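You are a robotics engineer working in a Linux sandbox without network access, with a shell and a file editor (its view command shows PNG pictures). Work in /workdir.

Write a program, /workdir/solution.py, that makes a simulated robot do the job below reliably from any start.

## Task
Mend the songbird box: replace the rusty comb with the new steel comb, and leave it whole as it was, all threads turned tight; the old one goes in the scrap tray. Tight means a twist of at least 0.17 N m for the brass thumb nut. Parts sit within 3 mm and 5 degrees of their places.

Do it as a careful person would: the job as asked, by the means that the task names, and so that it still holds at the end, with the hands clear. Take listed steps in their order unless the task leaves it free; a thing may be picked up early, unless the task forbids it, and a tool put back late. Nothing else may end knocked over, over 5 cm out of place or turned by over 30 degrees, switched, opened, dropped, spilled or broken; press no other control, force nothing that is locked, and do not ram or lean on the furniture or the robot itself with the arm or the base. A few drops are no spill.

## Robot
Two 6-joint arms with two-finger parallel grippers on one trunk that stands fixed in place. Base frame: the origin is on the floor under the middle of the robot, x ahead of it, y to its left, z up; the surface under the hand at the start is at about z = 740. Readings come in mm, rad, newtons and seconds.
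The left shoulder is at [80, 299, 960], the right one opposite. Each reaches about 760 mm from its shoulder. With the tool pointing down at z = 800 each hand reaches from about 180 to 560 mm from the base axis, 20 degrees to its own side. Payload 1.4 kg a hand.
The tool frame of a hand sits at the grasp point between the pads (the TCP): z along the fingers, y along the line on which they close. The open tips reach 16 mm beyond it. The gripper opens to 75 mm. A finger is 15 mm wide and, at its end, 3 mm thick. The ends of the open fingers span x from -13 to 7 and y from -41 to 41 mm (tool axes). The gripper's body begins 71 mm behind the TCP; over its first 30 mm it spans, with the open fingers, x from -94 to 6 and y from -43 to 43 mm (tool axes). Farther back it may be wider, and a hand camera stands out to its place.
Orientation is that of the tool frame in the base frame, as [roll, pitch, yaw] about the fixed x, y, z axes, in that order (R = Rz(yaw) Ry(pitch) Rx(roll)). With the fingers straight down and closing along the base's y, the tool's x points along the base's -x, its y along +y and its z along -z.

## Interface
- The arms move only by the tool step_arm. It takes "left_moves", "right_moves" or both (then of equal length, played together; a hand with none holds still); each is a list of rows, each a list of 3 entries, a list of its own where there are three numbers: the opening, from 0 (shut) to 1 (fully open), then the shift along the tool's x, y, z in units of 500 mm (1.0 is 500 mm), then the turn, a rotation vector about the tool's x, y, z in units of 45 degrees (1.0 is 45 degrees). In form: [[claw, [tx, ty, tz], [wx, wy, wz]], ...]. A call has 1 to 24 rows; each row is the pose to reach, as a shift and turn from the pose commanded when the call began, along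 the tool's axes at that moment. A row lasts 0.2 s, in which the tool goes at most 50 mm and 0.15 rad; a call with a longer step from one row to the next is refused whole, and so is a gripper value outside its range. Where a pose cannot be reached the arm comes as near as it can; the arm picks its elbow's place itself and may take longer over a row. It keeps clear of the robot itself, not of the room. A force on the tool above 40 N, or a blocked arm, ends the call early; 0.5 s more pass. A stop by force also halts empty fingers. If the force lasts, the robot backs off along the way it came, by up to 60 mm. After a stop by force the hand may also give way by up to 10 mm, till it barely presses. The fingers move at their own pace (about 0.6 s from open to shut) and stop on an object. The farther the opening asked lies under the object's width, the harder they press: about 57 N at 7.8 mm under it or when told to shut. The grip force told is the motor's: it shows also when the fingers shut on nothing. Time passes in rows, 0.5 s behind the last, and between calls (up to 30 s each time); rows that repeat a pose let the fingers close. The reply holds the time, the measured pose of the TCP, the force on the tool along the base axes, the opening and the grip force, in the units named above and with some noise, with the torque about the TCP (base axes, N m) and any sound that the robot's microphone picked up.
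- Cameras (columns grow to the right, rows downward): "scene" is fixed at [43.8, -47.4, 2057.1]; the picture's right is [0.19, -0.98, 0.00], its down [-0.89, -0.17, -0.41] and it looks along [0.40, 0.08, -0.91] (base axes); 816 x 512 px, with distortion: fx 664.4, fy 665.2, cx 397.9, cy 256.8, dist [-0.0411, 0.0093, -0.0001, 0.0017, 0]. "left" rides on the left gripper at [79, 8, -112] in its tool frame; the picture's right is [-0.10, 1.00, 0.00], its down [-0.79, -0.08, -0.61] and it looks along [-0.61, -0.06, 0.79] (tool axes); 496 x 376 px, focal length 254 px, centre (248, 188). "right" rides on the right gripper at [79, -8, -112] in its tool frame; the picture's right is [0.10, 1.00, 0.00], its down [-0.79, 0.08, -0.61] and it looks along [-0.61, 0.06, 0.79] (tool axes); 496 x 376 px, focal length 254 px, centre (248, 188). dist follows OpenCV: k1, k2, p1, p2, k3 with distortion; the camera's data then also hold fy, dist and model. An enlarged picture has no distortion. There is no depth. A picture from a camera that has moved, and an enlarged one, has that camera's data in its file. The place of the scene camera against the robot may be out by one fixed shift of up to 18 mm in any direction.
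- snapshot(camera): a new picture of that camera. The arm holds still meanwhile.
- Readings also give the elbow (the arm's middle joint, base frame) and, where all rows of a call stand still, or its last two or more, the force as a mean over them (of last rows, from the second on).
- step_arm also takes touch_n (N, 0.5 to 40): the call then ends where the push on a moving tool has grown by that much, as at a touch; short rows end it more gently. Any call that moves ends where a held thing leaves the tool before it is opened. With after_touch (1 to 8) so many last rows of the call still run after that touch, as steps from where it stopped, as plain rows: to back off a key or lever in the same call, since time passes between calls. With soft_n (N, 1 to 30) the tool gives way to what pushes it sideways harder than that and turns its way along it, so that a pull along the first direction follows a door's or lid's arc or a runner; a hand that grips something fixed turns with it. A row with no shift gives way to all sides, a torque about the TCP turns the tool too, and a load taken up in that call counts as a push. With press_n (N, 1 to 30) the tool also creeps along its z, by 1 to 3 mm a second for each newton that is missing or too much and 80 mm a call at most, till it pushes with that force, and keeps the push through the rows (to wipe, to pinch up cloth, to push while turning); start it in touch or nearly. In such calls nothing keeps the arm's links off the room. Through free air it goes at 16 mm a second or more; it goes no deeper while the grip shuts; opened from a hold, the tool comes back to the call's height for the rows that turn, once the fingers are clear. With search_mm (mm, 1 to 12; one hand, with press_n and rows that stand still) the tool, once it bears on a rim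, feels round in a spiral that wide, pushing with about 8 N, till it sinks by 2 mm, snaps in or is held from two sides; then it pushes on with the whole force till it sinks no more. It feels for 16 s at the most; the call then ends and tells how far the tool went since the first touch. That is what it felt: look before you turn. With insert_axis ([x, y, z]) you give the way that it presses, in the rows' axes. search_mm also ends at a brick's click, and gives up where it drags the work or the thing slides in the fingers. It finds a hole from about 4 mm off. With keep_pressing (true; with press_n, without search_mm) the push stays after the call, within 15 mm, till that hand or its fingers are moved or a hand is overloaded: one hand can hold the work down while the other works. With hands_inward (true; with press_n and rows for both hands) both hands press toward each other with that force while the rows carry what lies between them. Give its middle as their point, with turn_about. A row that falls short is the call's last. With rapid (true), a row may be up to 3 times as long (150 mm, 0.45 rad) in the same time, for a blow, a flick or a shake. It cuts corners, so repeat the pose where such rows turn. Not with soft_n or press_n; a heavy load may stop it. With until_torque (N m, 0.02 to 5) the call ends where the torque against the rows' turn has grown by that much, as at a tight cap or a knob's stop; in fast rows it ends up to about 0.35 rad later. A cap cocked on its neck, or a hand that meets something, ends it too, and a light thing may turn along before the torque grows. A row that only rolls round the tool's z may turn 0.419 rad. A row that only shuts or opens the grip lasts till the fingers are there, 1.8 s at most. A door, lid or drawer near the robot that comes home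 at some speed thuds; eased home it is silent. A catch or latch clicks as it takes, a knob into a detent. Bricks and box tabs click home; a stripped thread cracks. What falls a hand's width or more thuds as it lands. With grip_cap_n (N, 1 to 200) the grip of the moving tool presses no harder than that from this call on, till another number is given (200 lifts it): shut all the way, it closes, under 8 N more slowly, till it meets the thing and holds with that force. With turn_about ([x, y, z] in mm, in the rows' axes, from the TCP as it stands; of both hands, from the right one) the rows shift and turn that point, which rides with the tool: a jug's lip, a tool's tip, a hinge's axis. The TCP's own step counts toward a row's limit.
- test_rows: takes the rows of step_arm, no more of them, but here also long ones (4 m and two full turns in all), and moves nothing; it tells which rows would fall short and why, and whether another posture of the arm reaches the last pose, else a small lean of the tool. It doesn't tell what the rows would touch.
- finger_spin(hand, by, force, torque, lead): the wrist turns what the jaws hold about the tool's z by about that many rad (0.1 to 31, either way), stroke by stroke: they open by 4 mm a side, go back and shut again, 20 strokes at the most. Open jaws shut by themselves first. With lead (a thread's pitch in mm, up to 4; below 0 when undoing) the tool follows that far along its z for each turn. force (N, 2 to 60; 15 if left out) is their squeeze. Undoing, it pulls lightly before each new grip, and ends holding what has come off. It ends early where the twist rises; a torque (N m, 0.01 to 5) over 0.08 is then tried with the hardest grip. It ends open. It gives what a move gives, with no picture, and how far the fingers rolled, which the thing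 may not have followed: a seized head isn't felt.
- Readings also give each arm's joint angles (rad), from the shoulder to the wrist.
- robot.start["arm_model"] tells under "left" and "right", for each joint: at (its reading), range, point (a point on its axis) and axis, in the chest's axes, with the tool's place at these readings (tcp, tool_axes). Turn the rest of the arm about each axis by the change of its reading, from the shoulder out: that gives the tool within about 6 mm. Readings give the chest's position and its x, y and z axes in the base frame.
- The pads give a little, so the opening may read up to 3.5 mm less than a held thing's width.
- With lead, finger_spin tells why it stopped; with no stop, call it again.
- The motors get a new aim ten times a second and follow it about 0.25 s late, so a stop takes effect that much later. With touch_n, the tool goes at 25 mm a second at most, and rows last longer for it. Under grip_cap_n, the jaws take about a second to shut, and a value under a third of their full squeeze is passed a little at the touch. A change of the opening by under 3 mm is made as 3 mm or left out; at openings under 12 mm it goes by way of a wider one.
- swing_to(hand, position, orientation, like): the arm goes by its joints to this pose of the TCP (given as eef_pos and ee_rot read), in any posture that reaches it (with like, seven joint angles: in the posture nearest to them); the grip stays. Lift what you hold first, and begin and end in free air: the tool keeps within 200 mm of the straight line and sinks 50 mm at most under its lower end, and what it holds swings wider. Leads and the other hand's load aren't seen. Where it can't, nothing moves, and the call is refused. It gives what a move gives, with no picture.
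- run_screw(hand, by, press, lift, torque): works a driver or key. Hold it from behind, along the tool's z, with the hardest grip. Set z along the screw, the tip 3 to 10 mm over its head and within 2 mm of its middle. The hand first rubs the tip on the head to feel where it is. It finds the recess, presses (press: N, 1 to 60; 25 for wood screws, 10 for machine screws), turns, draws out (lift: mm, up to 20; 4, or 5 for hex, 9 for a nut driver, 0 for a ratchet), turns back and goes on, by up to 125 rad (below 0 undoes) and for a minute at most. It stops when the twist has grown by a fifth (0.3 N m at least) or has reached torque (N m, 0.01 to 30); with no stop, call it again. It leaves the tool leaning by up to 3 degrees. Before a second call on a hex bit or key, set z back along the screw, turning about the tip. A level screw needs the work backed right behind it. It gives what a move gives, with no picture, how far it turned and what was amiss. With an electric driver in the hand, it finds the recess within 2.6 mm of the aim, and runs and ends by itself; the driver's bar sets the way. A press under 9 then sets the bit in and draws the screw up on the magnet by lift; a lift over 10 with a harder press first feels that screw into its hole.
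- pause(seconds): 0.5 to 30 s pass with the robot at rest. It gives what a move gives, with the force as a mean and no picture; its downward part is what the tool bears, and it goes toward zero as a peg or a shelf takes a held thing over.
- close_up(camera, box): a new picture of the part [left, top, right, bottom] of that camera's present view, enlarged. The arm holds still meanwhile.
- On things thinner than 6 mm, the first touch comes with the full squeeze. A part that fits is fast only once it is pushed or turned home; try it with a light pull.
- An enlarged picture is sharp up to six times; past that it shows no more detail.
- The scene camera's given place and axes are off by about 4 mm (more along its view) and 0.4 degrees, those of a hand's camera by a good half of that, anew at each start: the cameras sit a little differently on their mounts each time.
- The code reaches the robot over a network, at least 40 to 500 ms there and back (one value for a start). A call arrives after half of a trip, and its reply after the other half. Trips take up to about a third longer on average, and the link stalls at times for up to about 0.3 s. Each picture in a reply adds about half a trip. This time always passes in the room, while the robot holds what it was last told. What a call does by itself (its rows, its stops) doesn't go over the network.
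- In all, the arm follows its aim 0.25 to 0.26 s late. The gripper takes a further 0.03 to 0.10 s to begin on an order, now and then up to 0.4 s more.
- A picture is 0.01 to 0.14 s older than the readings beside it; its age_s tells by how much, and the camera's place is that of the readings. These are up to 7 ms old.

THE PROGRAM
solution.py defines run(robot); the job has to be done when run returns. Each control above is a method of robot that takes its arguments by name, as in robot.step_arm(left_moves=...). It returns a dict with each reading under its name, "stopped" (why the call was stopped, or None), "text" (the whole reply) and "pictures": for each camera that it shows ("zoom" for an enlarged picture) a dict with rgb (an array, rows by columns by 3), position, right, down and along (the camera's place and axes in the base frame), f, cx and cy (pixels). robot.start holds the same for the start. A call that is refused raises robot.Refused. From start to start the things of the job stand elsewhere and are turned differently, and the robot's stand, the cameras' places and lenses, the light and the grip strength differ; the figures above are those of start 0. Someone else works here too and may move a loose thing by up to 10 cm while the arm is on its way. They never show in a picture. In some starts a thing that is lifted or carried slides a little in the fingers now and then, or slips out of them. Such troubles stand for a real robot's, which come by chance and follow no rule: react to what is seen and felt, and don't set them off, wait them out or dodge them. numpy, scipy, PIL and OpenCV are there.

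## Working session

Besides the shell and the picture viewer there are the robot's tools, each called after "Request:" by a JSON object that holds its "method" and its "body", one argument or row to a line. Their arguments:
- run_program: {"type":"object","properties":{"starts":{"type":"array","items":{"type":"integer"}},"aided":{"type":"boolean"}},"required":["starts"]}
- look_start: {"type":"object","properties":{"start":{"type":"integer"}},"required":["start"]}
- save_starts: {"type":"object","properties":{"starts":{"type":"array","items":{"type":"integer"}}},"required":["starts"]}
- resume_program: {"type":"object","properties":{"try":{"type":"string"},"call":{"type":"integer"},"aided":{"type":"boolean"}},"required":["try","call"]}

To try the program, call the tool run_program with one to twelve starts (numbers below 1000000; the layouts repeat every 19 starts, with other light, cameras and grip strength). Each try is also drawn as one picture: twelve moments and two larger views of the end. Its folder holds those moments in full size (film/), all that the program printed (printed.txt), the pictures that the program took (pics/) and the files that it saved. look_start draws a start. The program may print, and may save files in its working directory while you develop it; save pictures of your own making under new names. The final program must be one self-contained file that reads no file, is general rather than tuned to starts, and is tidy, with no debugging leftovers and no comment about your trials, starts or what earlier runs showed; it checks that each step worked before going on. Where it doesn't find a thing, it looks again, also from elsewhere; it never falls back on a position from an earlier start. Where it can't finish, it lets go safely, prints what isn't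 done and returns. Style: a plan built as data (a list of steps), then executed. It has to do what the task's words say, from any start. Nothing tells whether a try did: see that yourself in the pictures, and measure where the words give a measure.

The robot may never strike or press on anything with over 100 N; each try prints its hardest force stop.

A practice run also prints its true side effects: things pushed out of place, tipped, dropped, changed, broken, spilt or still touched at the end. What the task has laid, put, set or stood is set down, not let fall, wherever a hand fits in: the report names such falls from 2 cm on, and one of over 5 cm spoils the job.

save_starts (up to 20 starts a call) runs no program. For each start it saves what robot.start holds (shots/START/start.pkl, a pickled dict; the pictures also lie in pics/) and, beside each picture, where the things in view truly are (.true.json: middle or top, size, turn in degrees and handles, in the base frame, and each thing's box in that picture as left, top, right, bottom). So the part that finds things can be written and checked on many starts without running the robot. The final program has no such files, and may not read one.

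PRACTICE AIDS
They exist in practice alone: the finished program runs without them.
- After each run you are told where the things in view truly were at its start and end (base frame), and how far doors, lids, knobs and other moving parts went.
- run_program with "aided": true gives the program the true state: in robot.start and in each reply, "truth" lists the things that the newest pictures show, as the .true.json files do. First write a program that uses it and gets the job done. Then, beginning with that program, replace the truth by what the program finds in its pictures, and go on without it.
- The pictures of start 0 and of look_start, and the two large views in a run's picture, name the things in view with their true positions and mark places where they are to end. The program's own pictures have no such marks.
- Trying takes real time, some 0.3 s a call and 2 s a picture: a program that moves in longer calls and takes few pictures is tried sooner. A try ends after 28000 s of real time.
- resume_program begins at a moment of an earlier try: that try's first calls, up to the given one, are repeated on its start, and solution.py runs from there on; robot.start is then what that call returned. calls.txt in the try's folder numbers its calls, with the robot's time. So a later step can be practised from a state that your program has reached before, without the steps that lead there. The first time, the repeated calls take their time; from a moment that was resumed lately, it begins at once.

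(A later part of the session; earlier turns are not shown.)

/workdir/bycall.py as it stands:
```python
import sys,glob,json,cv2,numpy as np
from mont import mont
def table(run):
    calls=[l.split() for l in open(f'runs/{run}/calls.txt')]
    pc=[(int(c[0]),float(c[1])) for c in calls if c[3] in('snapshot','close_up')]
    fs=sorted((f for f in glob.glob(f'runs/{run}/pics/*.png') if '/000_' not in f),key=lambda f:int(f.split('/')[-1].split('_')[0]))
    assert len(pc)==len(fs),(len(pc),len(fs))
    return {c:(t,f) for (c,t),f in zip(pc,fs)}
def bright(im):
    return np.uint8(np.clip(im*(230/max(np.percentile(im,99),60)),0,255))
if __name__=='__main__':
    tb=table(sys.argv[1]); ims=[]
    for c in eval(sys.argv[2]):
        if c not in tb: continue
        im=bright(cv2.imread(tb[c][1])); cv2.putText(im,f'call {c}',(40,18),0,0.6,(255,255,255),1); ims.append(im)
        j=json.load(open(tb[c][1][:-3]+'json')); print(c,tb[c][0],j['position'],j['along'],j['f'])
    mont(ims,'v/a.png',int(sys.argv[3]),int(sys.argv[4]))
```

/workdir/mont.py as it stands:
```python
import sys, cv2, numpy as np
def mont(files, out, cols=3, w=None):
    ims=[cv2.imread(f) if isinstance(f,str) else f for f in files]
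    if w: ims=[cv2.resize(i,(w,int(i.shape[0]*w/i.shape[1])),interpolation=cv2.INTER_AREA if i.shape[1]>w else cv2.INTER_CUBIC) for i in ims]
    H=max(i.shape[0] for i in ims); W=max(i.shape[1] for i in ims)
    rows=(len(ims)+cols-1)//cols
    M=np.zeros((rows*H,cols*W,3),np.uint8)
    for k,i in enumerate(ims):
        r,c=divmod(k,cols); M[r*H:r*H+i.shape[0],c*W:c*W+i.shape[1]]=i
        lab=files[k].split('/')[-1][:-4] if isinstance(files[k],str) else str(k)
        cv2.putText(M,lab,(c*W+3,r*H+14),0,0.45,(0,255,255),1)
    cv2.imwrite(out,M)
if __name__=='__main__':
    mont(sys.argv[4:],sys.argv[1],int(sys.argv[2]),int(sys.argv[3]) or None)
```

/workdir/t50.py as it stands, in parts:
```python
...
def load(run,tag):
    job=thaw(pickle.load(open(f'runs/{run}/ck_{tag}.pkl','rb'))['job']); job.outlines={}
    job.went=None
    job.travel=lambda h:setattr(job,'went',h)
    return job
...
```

Request:
{"method": "run_program", "body": {
  "starts": [212,213,214,215,216,217,218,219]
}}

```text
start 212: the program ran to its end; ended at 1138 s after 809 calls; force stops 0; side effects: none; picture: runs/052_start212/film.png
truly, at the start (base frame, mm): songbird box middle [530.0, 140.0, 800.0], turned -90.0 degrees; steel comb middle [631.0, 363.0, 752.0], turned 15.0 degrees; walnut cover middle [530.0, 140.0, 808.0], turned -90.0 degrees; clear dome middle [530.0, 140.0, 882.0], turned -90.0 degrees; yellow bird middle [530.0, 144.0, 871.0], turned -90.0 degrees; scrap tray top [604.0, -71.0, 744.0], turned -71.0 degrees; scrap tray middle [604.0, -71.0, 751.0], turned -71.0 degrees
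truly, at the end (base frame, mm): songbird box middle [530.0, 141.0, 800.0], turned -90.0 degrees; walnut cover middle [530.0, 142.0, 808.0], turned -90.0 degrees; clear dome middle [531.0, 142.0, 882.0], turned -89.0 degrees; yellow bird middle [530.0, 145.0, 871.0], turned -88.0 degrees; rusty comb middle [605.0, -69.0, 750.0], turned -125.0 degrees; scrap tray top [604.0, -71.0, 744.0], turned -71.0 degrees; spares board middle [572.0, 328.0, 746.0], turned -109.0 degrees
The box is mended and whole, and the rusty comb lies in the scrap tray.

start 213: the program ran to its end; ended at 1101 s after 660 calls; force stops 0; side effects: none; picture: runs/052_start213/film.png
truly, at the start (base frame, mm): songbird box middle [480.0, 190.0, 800.0], turned -90.0 degrees; steel comb middle [519.0, 401.0, 752.0], turned 47.0 degrees; walnut cover middle [480.0, 190.0, 808.0], turned -90.0 degrees; clear dome middle [480.0, 190.0, 882.0], turned -90.0 degrees; yellow bird middle [480.0, 194.0, 871.0], turned -90.0 degrees; scrap tray top [565.0, -21.0, 744.0], turned -86.0 degrees; scrap tray middle [565.0, -21.0, 751.0], turned -86.0 degrees; spares board middle [553.0, 435.0, 746.0], turned -61.0 degrees
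truly, at the end (base frame, mm): songbird box middle [480.0, 191.0, 800.0], turned -90.0 degrees; walnut cover middle [478.0, 191.0, 808.0], turned -90.0 degrees; clear dome middle [479.0, 190.0, 882.0], turned -91.0 degrees; yellow bird middle [480.0, 195.0, 871.0], turned -89.0 degrees; rusty comb middle [564.0, -21.0, 750.0], turned -122.0 degrees; scrap tray top [565.0, -21.0, 744.0], turned -86.0 degrees; spares board middle [553.0, 436.0, 746.0], turned -61.0 degrees
put the dome on: the dome is not where it was
The box is mended and whole, and the rusty comb lies in the scrap tray.

start 214: the program ran to its end; ended at 1304 s after 673 calls; force stops 1, the hardest at 40 N; side effects: none; picture: runs/052_start214/film.png
truly, at the start (base frame, mm): songbird box middle [480.0, 190.0, 800.0], turned -90.0 degrees; steel comb middle [610.0, 407.0, 752.0], turned -10.0 degrees; walnut cover middle [480.0, 190.0, 808.0], turned -90.0 degrees; clear dome middle [480.0, 190.0, 882.0], turned -90.0 degrees; yellow bird middle [480.0, 194.0, 871.0], turned -90.0 degrees; scrap tray top [551.0, -12.0, 744.0], turned -86.0 degrees; scrap tray middle [551.0, -12.0, 751.0], turned -86.0 degrees; spares board middle [572.0, 435.0, 746.0], turned -102.0 degrees
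truly, at the end (base frame, mm): songbird box middle [480.0, 190.0, 800.0], turned -90.0 degrees; walnut cover middle [479.0, 191.0, 808.0], turned -90.0 degrees; clear dome middle [480.0, 191.0, 882.0], turned -91.0 degrees; yellow bird middle [480.0, 194.0, 871.0], turned -89.0 degrees; rusty comb middle [549.0, -12.0, 750.0], turned -123.0 degrees; scrap tray top [551.0, -12.0, 744.0], turned -86.0 degrees; spares board middle [570.0, 436.0, 746.0], turned -101.0 degrees
turn the near nut on tight: the near nut slipped out of the fingers
The box is mended and whole, and the rusty comb lies in the scrap tray.

start 215: the program ran to its end; ended at 1190 s after 931 calls; force stops 0; side effects: none; picture: runs/052_start215/film.png
truly, at the start (base frame, mm): songbird box middle [530.0, 140.0, 800.0], turned -90.0 degrees; steel comb middle [581.0, 341.0, 752.0], turned 143.0 degrees; walnut cover middle [530.0, 140.0, 808.0], turned -90.0 degrees; clear dome middle [530.0, 140.0, 882.0], turned -90.0 degrees; yellow bird middle [530.0, 144.0, 871.0], turned -90.0 degrees; scrap tray top [623.0, -35.0, 744.0], turned -89.0 degrees; spares board middle [617.0, 374.0, 746.0], turned -98.0 degrees
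truly, at the end (base frame, mm): songbird box middle [530.0, 140.0, 800.0], turned -90.0 degrees; walnut cover middle [529.0, 141.0, 808.0], turned -90.0 degrees; clear dome middle [530.0, 142.0, 882.0], turned -90.0 degrees; yellow bird middle [530.0, 144.0, 871.0], turned -89.0 degrees; rusty comb middle [622.0, -34.0, 750.0], turned -121.0 degrees; scrap tray top [623.0, -35.0, 744.0], turned -89.0 degrees; spares board middle [617.0, 374.0, 746.0], turned -98.0 degrees
The box is mended and whole, and the rusty comb lies in the scrap tray.

start 216: the program ran to its end; ended at 1113 s after 928 calls; force stops 0; side effects: none; picture: runs/052_start216/film.png
truly, at the start (base frame, mm): songbird box middle [530.0, 140.0, 800.0], turned -90.0 degrees; steel comb middle [611.0, 379.0, 752.0], turned -68.0 degrees; walnut cover middle [530.0, 140.0, 808.0], turned -90.0 degrees; clear dome middle [530.0, 140.0, 882.0], turned -90.0 degrees; yellow bird middle [530.0, 144.0, 871.0], turned -90.0 degrees; scrap tray top [586.0, -66.0, 744.0], turned -97.0 degrees; scrap tray middle [586.0, -66.0, 751.0], turned -97.0 degrees
truly, at the end (base frame, mm): songbird box middle [529.0, 141.0, 800.0], turned -90.0 degrees; walnut cover middle [528.0, 141.0, 808.0], turned -90.0 degrees; clear dome middle [529.0, 140.0, 882.0], turned -90.0 degrees; yellow bird middle [529.0, 145.0, 871.0], turned -89.0 degrees; rusty comb middle [583.0, -65.0, 750.0], turned -126.0 degrees; scrap tray top [586.0, -66.0, 744.0], turned -97.0 degrees; spares board middle [664.0, 388.0, 746.0], turned -114.0 degrees
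The box is mended and whole, and the rusty comb lies in the scrap tray.

start 217: the program ran to its end; ended at 1089 s after 649 calls; force stops 0; side effects: none; picture: runs/052_start217/film.png
truly, at the start (base frame, mm): songbird box middle [530.0, 140.0, 800.0], turned -90.0 degrees; steel comb middle [635.0, 339.0, 750.0], turned -130.0 degrees; walnut cover middle [530.0, 140.0, 808.0], turned -90.0 degrees; clear dome middle [530.0, 140.0, 882.0], turned -90.0 degrees; yellow bird middle [530.0, 144.0, 871.0], turned -90.0 degrees; scrap tray top [605.0, -65.0, 744.0], turned -96.0 degrees; scrap tray middle [605.0, -65.0, 751.0], turned -96.0 degrees; spares board middle [601.0, 400.0, 746.0], turned -77.0 degrees
truly, at the end (base frame, mm): songbird box middle [530.0, 140.0, 800.0], turned -90.0 degrees; walnut cover middle [529.0, 141.0, 808.0], turned -90.0 degrees; clear dome middle [530.0, 141.0, 882.0], turned -90.0 degrees; yellow bird middle [530.0, 144.0, 871.0], turned -90.0 degrees; rusty comb middle [606.0, -67.0, 750.0], turned -123.0 degrees; scrap tray top [605.0, -65.0, 744.0], turned -96.0 degrees; spares board middle [601.0, 400.0, 746.0], turned -77.0 degrees
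The box is mended and whole, and the rusty comb lies in the scrap tray.

start 218: the program ran to its end; ended at 1823 s after 1391 calls; force stops 0; side effects: none; picture: runs/052_start218/film.png
truly, at the start (base frame, mm): songbird box middle [480.0, 240.0, 800.0], turned -90.0 degrees; steel comb middle [636.0, 504.0, 752.0], turned 59.0 degrees; walnut cover middle [480.0, 240.0, 808.0], turned -90.0 degrees; clear dome middle [480.0, 240.0, 882.0], turned -90.0 degrees; yellow bird middle [480.0, 244.0, 871.0], turned -90.0 degrees; scrap tray top [567.0, 57.0, 744.0], turned -102.0 degrees; scrap tray middle [567.0, 57.0, 751.0], turned -102.0 degrees
truly, at the end (base frame, mm): songbird box middle [478.0, 241.0, 800.0], turned -90.0 degrees; walnut cover middle [478.0, 241.0, 808.0], turned -90.0 degrees; clear dome middle [479.0, 240.0, 882.0], turned -89.0 degrees; yellow bird middle [478.0, 245.0, 871.0], turned -88.0 degrees; rusty comb middle [554.0, 51.0, 750.0], turned -117.0 degrees; scrap tray top [567.0, 57.0, 744.0], turned -102.0 degrees; spares board middle [587.0, 465.0, 746.0], turned -114.0 degrees
unscrew the near nut: the near nut slipped out of the fingers
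put the rusty comb in the scrap tray: the rusty comb slipped out of the fingers
put the rusty comb in the scrap tray: the rusty comb slipped out of the fingers
The box is mended and whole, and the rusty comb lies in the scrap tray.

start 219: the program ran to its end; ended at 1193 s after 676 calls; force stops 0; side effects: none; picture: runs/052_start219/film.png
truly, at the start (base frame, mm): songbird box middle [530.0, 140.0, 800.0], turned -90.0 degrees; steel comb middle [597.0, 347.0, 756.0], turned 83.0 degrees; walnut cover middle [530.0, 140.0, 808.0], turned -90.0 degrees; clear dome middle [530.0, 140.0, 882.0], turned -90.0 degrees; yellow bird middle [530.0, 144.0, 871.0], turned -90.0 degrees; scrap tray top [601.0, -75.0, 744.0], turned -95.0 degrees; spares board middle [617.0, 362.0, 746.0], turned -95.0 degrees; scrap tray middle [601.0, -75.0, 751.0], turned -95.0 degrees
truly, at the end (base frame, mm): songbird box middle [530.0, 140.0, 800.0], turned -90.0 degrees; walnut cover middle [528.0, 141.0, 808.0], turned -90.0 degrees; clear dome middle [529.0, 141.0, 882.0], turned -90.0 degrees; yellow bird middle [530.0, 144.0, 871.0], turned -89.0 degrees; rusty comb middle [599.0, -76.0, 750.0], turned -124.0 degrees; scrap tray top [601.0, -75.0, 744.0], turned -95.0 degrees; spares board middle [617.0, 362.0, 746.0], turned -95.0 degrees
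The box is mended and whole, and the rusty comb lies in the scrap tray.
```

```bash
cd /workdir; cat inside.py; python inside.py 052; grep -n -i -v "step_arm$\|snapshot$\|close_up$" runs/052_start214/calls.txt | head; ls runs/052_start214
```

```text
"montage of the last close-up of the works (before the cover is fetched) for each run of a batch"
import sys,glob,json,cv2,numpy as np
from bycall import table,bright
from mont import mont
ims=[]
for d in sorted(glob.glob(f'runs/{sys.argv[1]}_start*')):
    if d.endswith('.link'): continue
    run=d.split('/')[-1]; tb=table(run); cs=sorted(tb)
    J={c:json.load(open(tb[c][1][:-3]+'json')) for c in cs}
    # gauge pictures: camera low over a nut; pairs (snapshot, close_up) 
    low=[c for c in cs if 'zoom' in tb[c][1] and c-1 in tb and 'left' in tb[c-1][1] and 880<J[c]['position'][2]<915]
    c=low[-1]
    for k in (c-1,c):
        im=bright(cv2.imread(tb[k][1])); cv2.putText(im,f'{run} call {k}',(40,18),0,0.6,(255,255,255),1); ims.append(im)
mont(ims,'v/a.png',4,470)
calls.txt
film
film.png
pics
printed.txt
solution.py
```

View /workdir/v/a.png

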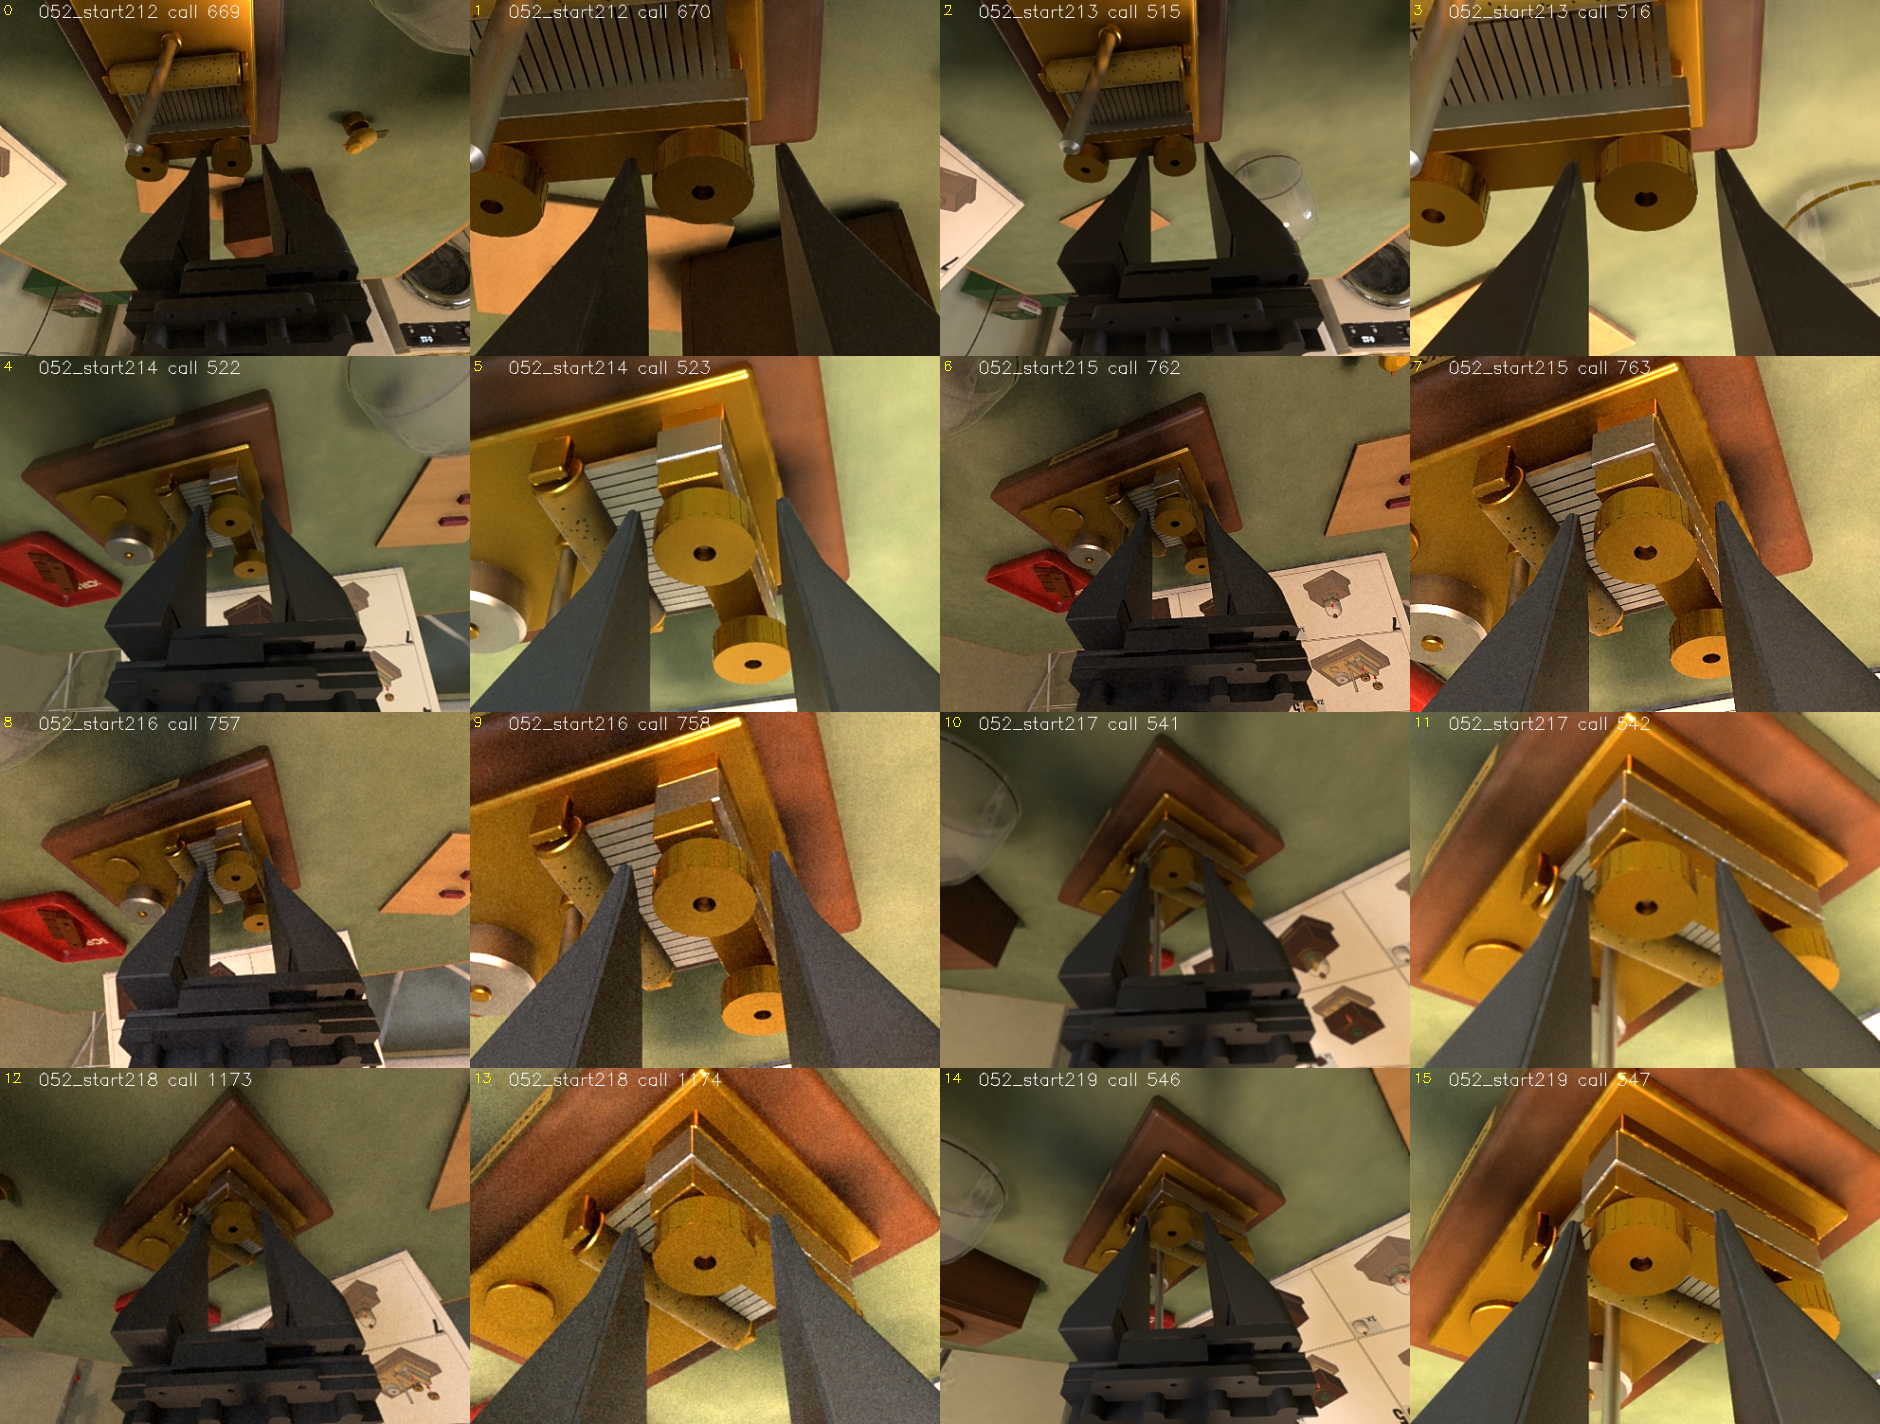

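```bash
cd /workdir && cat > far.py <<'E'
"last gauge close-up of the far nut per run"
import sys,glob,json,cv2,numpy as np
from bycall import table,bright
from mont import mont
BOX={'052_start217':(530,140),'052_start218':(480,240),'052_start219':(530,140),'051_start210':None,'051_start206':None,'052_start214':(480,190)}
ims=[]
for run in BOX:
    try: tb=table(run)
    except AssertionError as e: print(run,'no pics',e); continue
    cs=sorted(tb)
    J={c:json.load(open(tb[c][1][:-3]+'json')) for c in cs}
    low=[c for c in cs if 'zoom' in tb[c][1] and c-1 in tb and 'left' in tb[c-1][1] and 880<J[c]['position'][2]<915]
    def aim(c):
        p=np.array(J[c-1]['position']);a=np.array(J[c-1]['along']);return p+a*(817-p[2])/a[2]
    xs=np.array([aim(c)[0] for c in low]); print(run,[(c,int(x)) for c,x in zip(low,xs)][-14:])
    far=[c for c,x in zip(low,xs) if x>xs[-1]+30][-1]
    for k in (far-1,far):
        im=bright(cv2.imread(tb[k][1])); cv2.putText(im,f'{run} call {k}',(40,18),0,0.6,(255,255,255),1); ims.append(im)
mont(ims,'v/b.png',4,470)
E
python far.py
```

```text
052_start217 [(163, 497), (186, 576), (193, 551), (199, 552), (211, 552), (223, 552), (236, 552), (263, 551), (266, 537), (284, 634), (362, 537), (394, 545), (464, 568), (542, 512)]
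052_start218 [(377, 503), (386, 503), (401, 502), (416, 501), (431, 500), (473, 480), (495, 536), (921, 481), (1048, 505), (1062, 506), (1077, 512), (1145, 452), (1158, 451), (1174, 458)]
052_start219 [(191, 560), (194, 552), (199, 553), (258, 547), (261, 534), (278, 609), (361, 536), (456, 559), (471, 565), (502, 505), (513, 505), (524, 504), (535, 504), (547, 508)]
051_start210 [(145, 524), (156, 499), (164, 498), (244, 580), (341, 557), (346, 541), (369, 697), (471, 544), (507, 555), (594, 575), (682, 516)]
051_start206 [(277, 446), (287, 444), (336, 499), (345, 501), (360, 500), (375, 500), (390, 499), (400, 499), (428, 493), (434, 481), (456, 546), (538, 485), (763, 516), (861, 457)]
052_start214 [(119, 450), (130, 450), (180, 525), (187, 506), (193, 504), (253, 502), (256, 488), (272, 600), (316, 525), (331, 491), (432, 524), (501, 453), (512, 452), (523, 464)]
```

View /workdir/v/b.png

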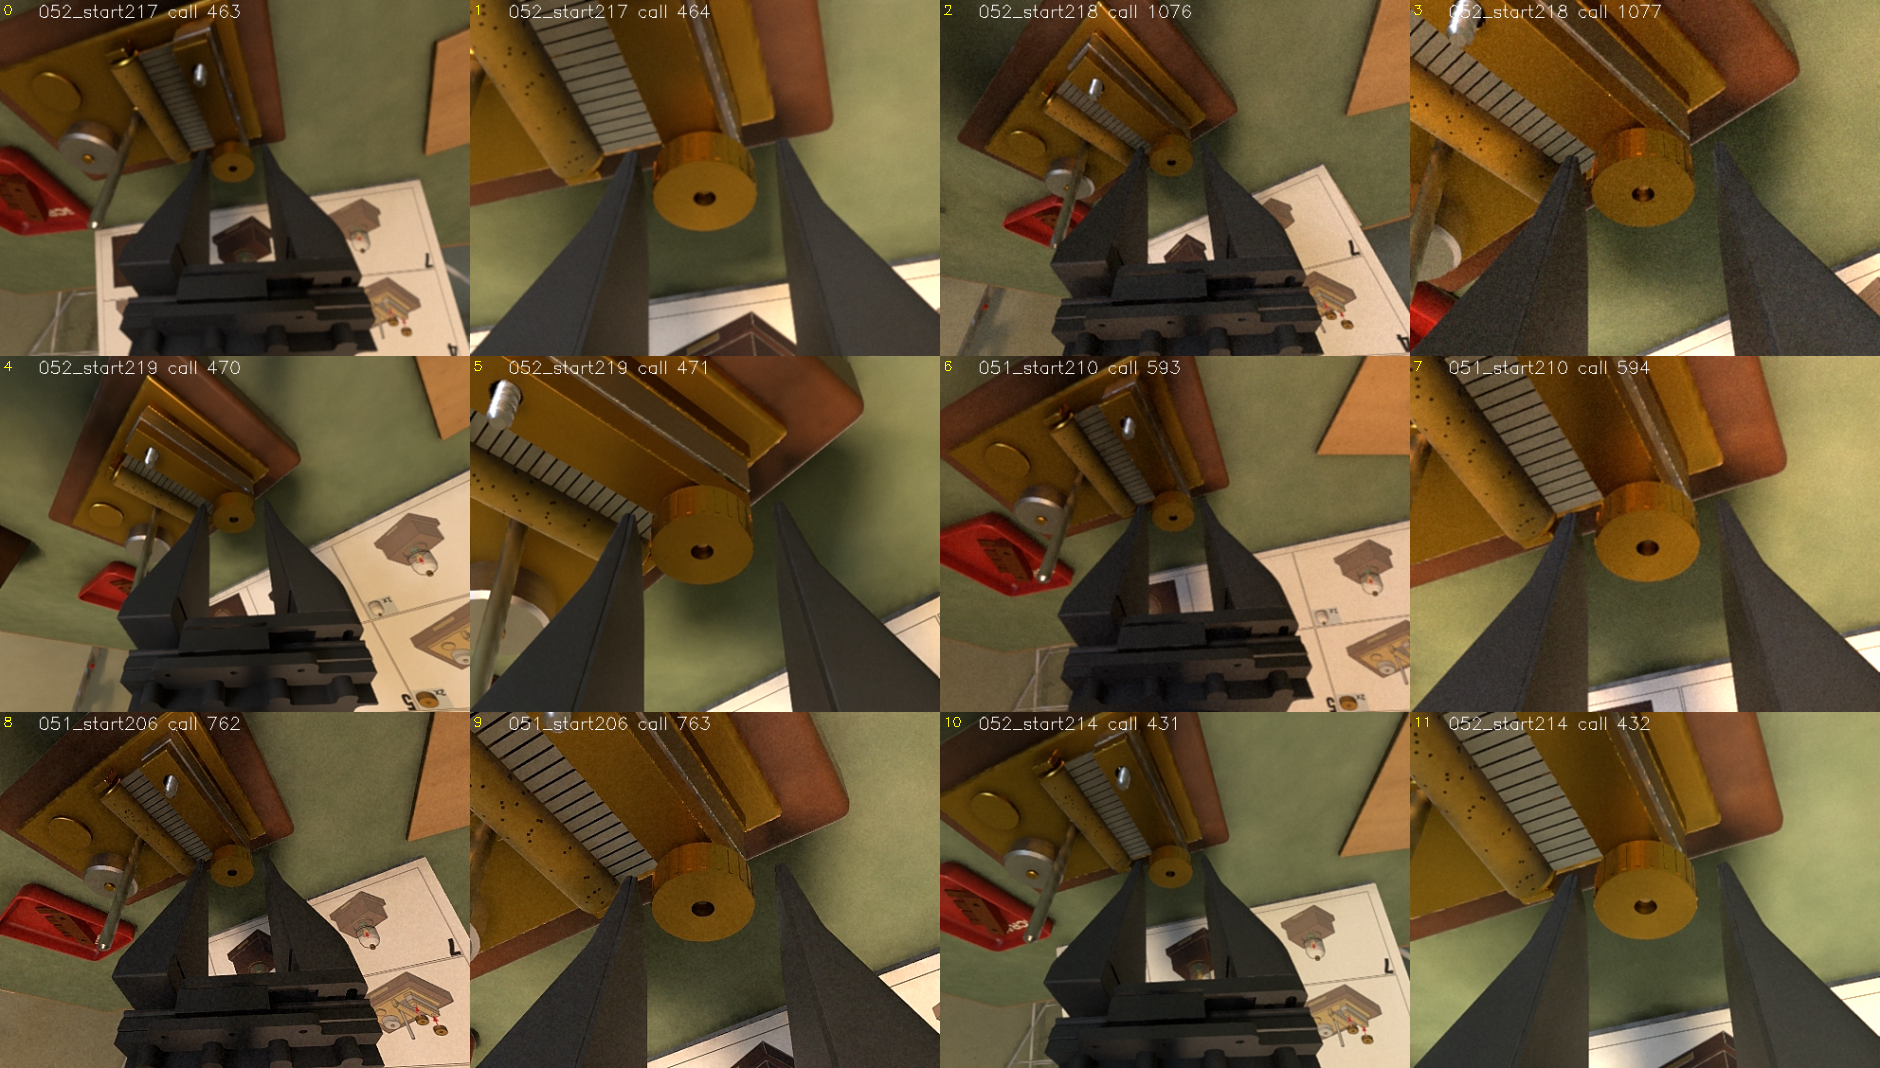

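View /workdir/runs/052_start218/film.png

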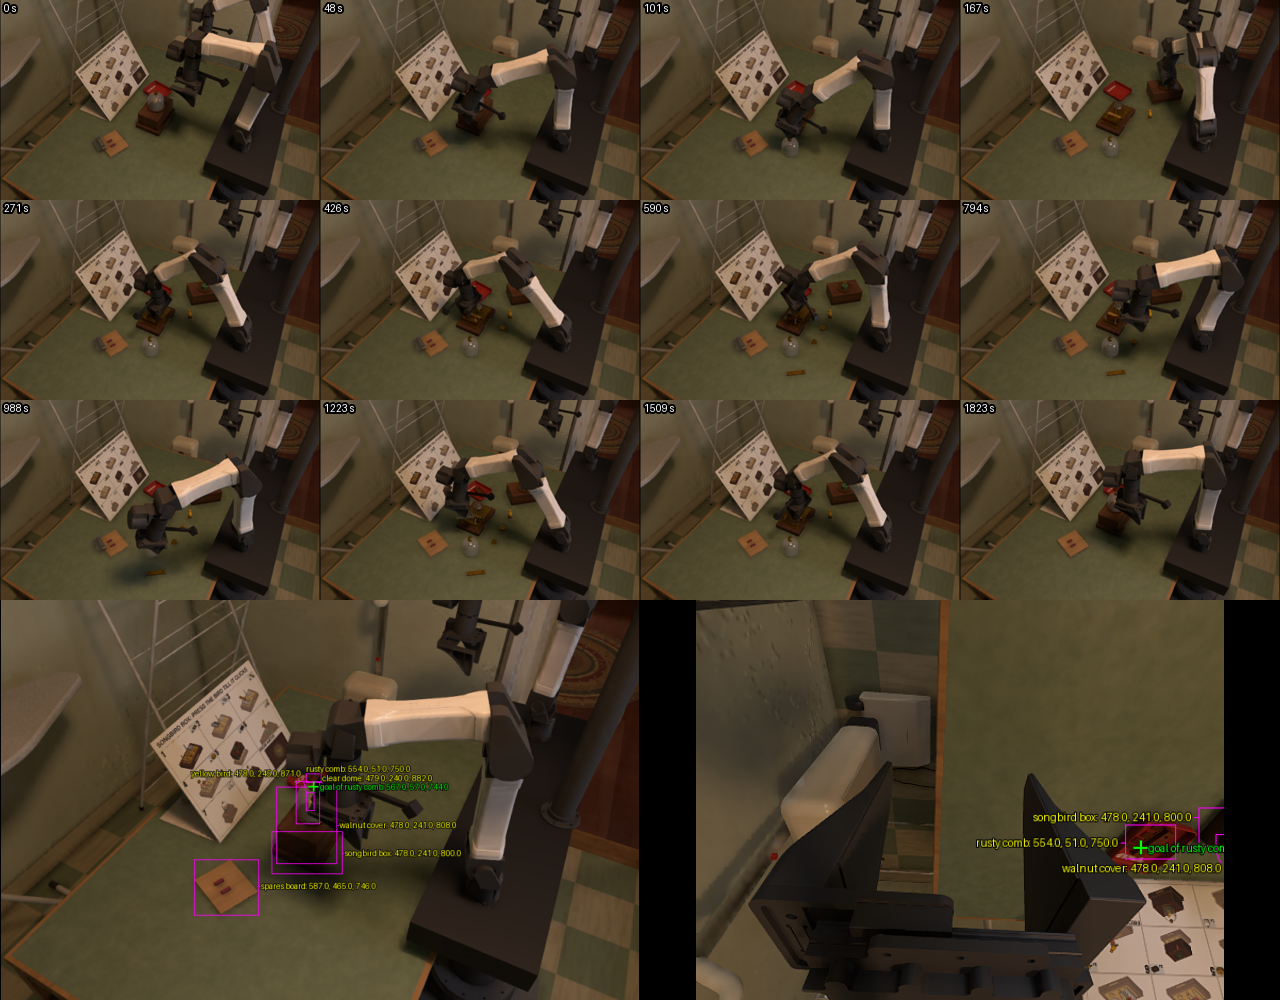

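```bash
cd /workdir && cat runs/052_start214/printed.txt; python - <<'E'
calls=[l.split() for l in open('runs/052_start214/calls.txt')]
t=0
for c in calls:
    dt=float(c[1])-t; t=float(c[1])
    if 430<=int(c[0])<=505: print(c[0],c[1],c[3],round(dt,1),end=' | ')
E
grep -n "stopped\|40" src/c_hand.py | head -40
```

```text
turn the near nut on tight: the near nut slipped out of the fingers
The box is mended and whole, and the rusty comb lies in the scrap tray.
430 855.5 step_arm 1.8 | 431 855.9 snapshot 0.4 | 432 856.4 close_up 0.5 | 433 858.8 step_arm 2.4 | 434 863.6 step_arm 4.8 | 435 863.9 close_up 0.3 | 436 866.0 step_arm 2.1 | 437 866.3 close_up 0.3 | 438 868.3 step_arm 2.0 | 439 868.6 close_up 0.3 | 440 870.1 step_arm 1.5 | 441 871.8 step_arm 1.7 | 442 874.1 step_arm 2.3 | 443 875.5 step_arm 1.4 | 444 876.7 step_arm 1.2 | 445 878.4 step_arm 1.7 | 446 881.0 step_arm 2.6 | 447 883.6 step_arm 2.6 | 448 884.0 snapshot 0.4 | 449 885.5 close_up 1.5 | 450 890.1 step_arm 4.6 | 451 890.4 close_up 0.3 | 452 894.7 step_arm 4.3 | 453 895.0 close_up 0.3 | 454 896.9 step_arm 1.9 | 455 897.2 close_up 0.3 | 456 899.3 step_arm 2.1 | 457 899.6 close_up 0.3 | 458 901.5 step_arm 1.9 | 459 903.3 step_arm 1.8 | 460 904.7 step_arm 1.4 | 461 905.1 close_up 0.4 | 462 911.2 step_arm 6.1 | 463 913.8 step_arm 2.6 | 464 914.1 snapshot 0.3 | 465 914.6 close_up 0.5 | 466 917.6 step_arm 3.0 | 467 917.9 snapshot 0.3 | 468 918.4 close_up 0.5 | 469 920.4 step_arm 2.0 | 470 921.6 step_arm 1.2 | 471 922.9 step_arm 1.3 | 472 924.1 step_arm 1.2 | 473 925.4 step_arm 1.3 | 474 927.8 step_arm 2.4 | 475 929.2 step_arm 1.4 | 476 934.3 step_arm 5.1 | 477 937.6 step_arm 3.3 | 478 938.0 snapshot 0.4 | 479 938.5 close_up 0.5 | 480 941.5 step_arm 3.0 | 481 946.6 step_arm 5.1 | 482 949.8 step_arm 3.2 | 483 951.5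 step_arm 1.7 | 484 956.6 step_arm 5.1 | 485 959.6 step_arm 3.0 | 486 961.2 step_arm 1.6 | 487 966.3 step_arm 5.1 | 488 969.6 step_arm 3.3 | 489 969.9 snapshot 0.3 | 490 970.4 close_up 0.5 | 491 973.3 step_arm 2.9 | 492 978.4 step_arm 5.1 | 493 981.5 step_arm 3.1 | 494 983.1 step_arm 1.6 | 495 988.2 step_arm 5.1 | 496 991.5 step_arm 3.3 | 497 993.1 step_arm 1.6 | 498 998.2 step_arm 5.1 | 499 1001.2 step_arm 3.0 | 500 1001.5 snapshot 0.3 | 501 1002.0 close_up 0.5 | 502 1004.7 step_arm 2.7 | 503 1010.6 step_arm 5.9 | 504 1013.9 step_arm 3.3 | 505 1015.5 step_arm 1.6 | 3:TABLE = 740.0
109:        load = -T[2, :3] @ (rates[:3] + np.cross(rates[3:].T, [-40, 0, -120]).T) / 1000
164:        self.reply, self.text, self.stopped = reply, reply["text"], reply["stopped"]
200:        row = re.search(r"stopped in row (\d+).*lies on the row's line", self.stopped or "")
207:            self.aim = self.reading if self.stopped or "out of reach" in self.text or "press_n" in options else aims[-1]
221:            if short and not self.stopped and pace > 8:
223:            self.stopped = self.stopped or short and "the pose is out of reach"
224:            if self.stopped:
235:            if np.linalg.norm(miss[:3]) < within or self.stopped:
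```

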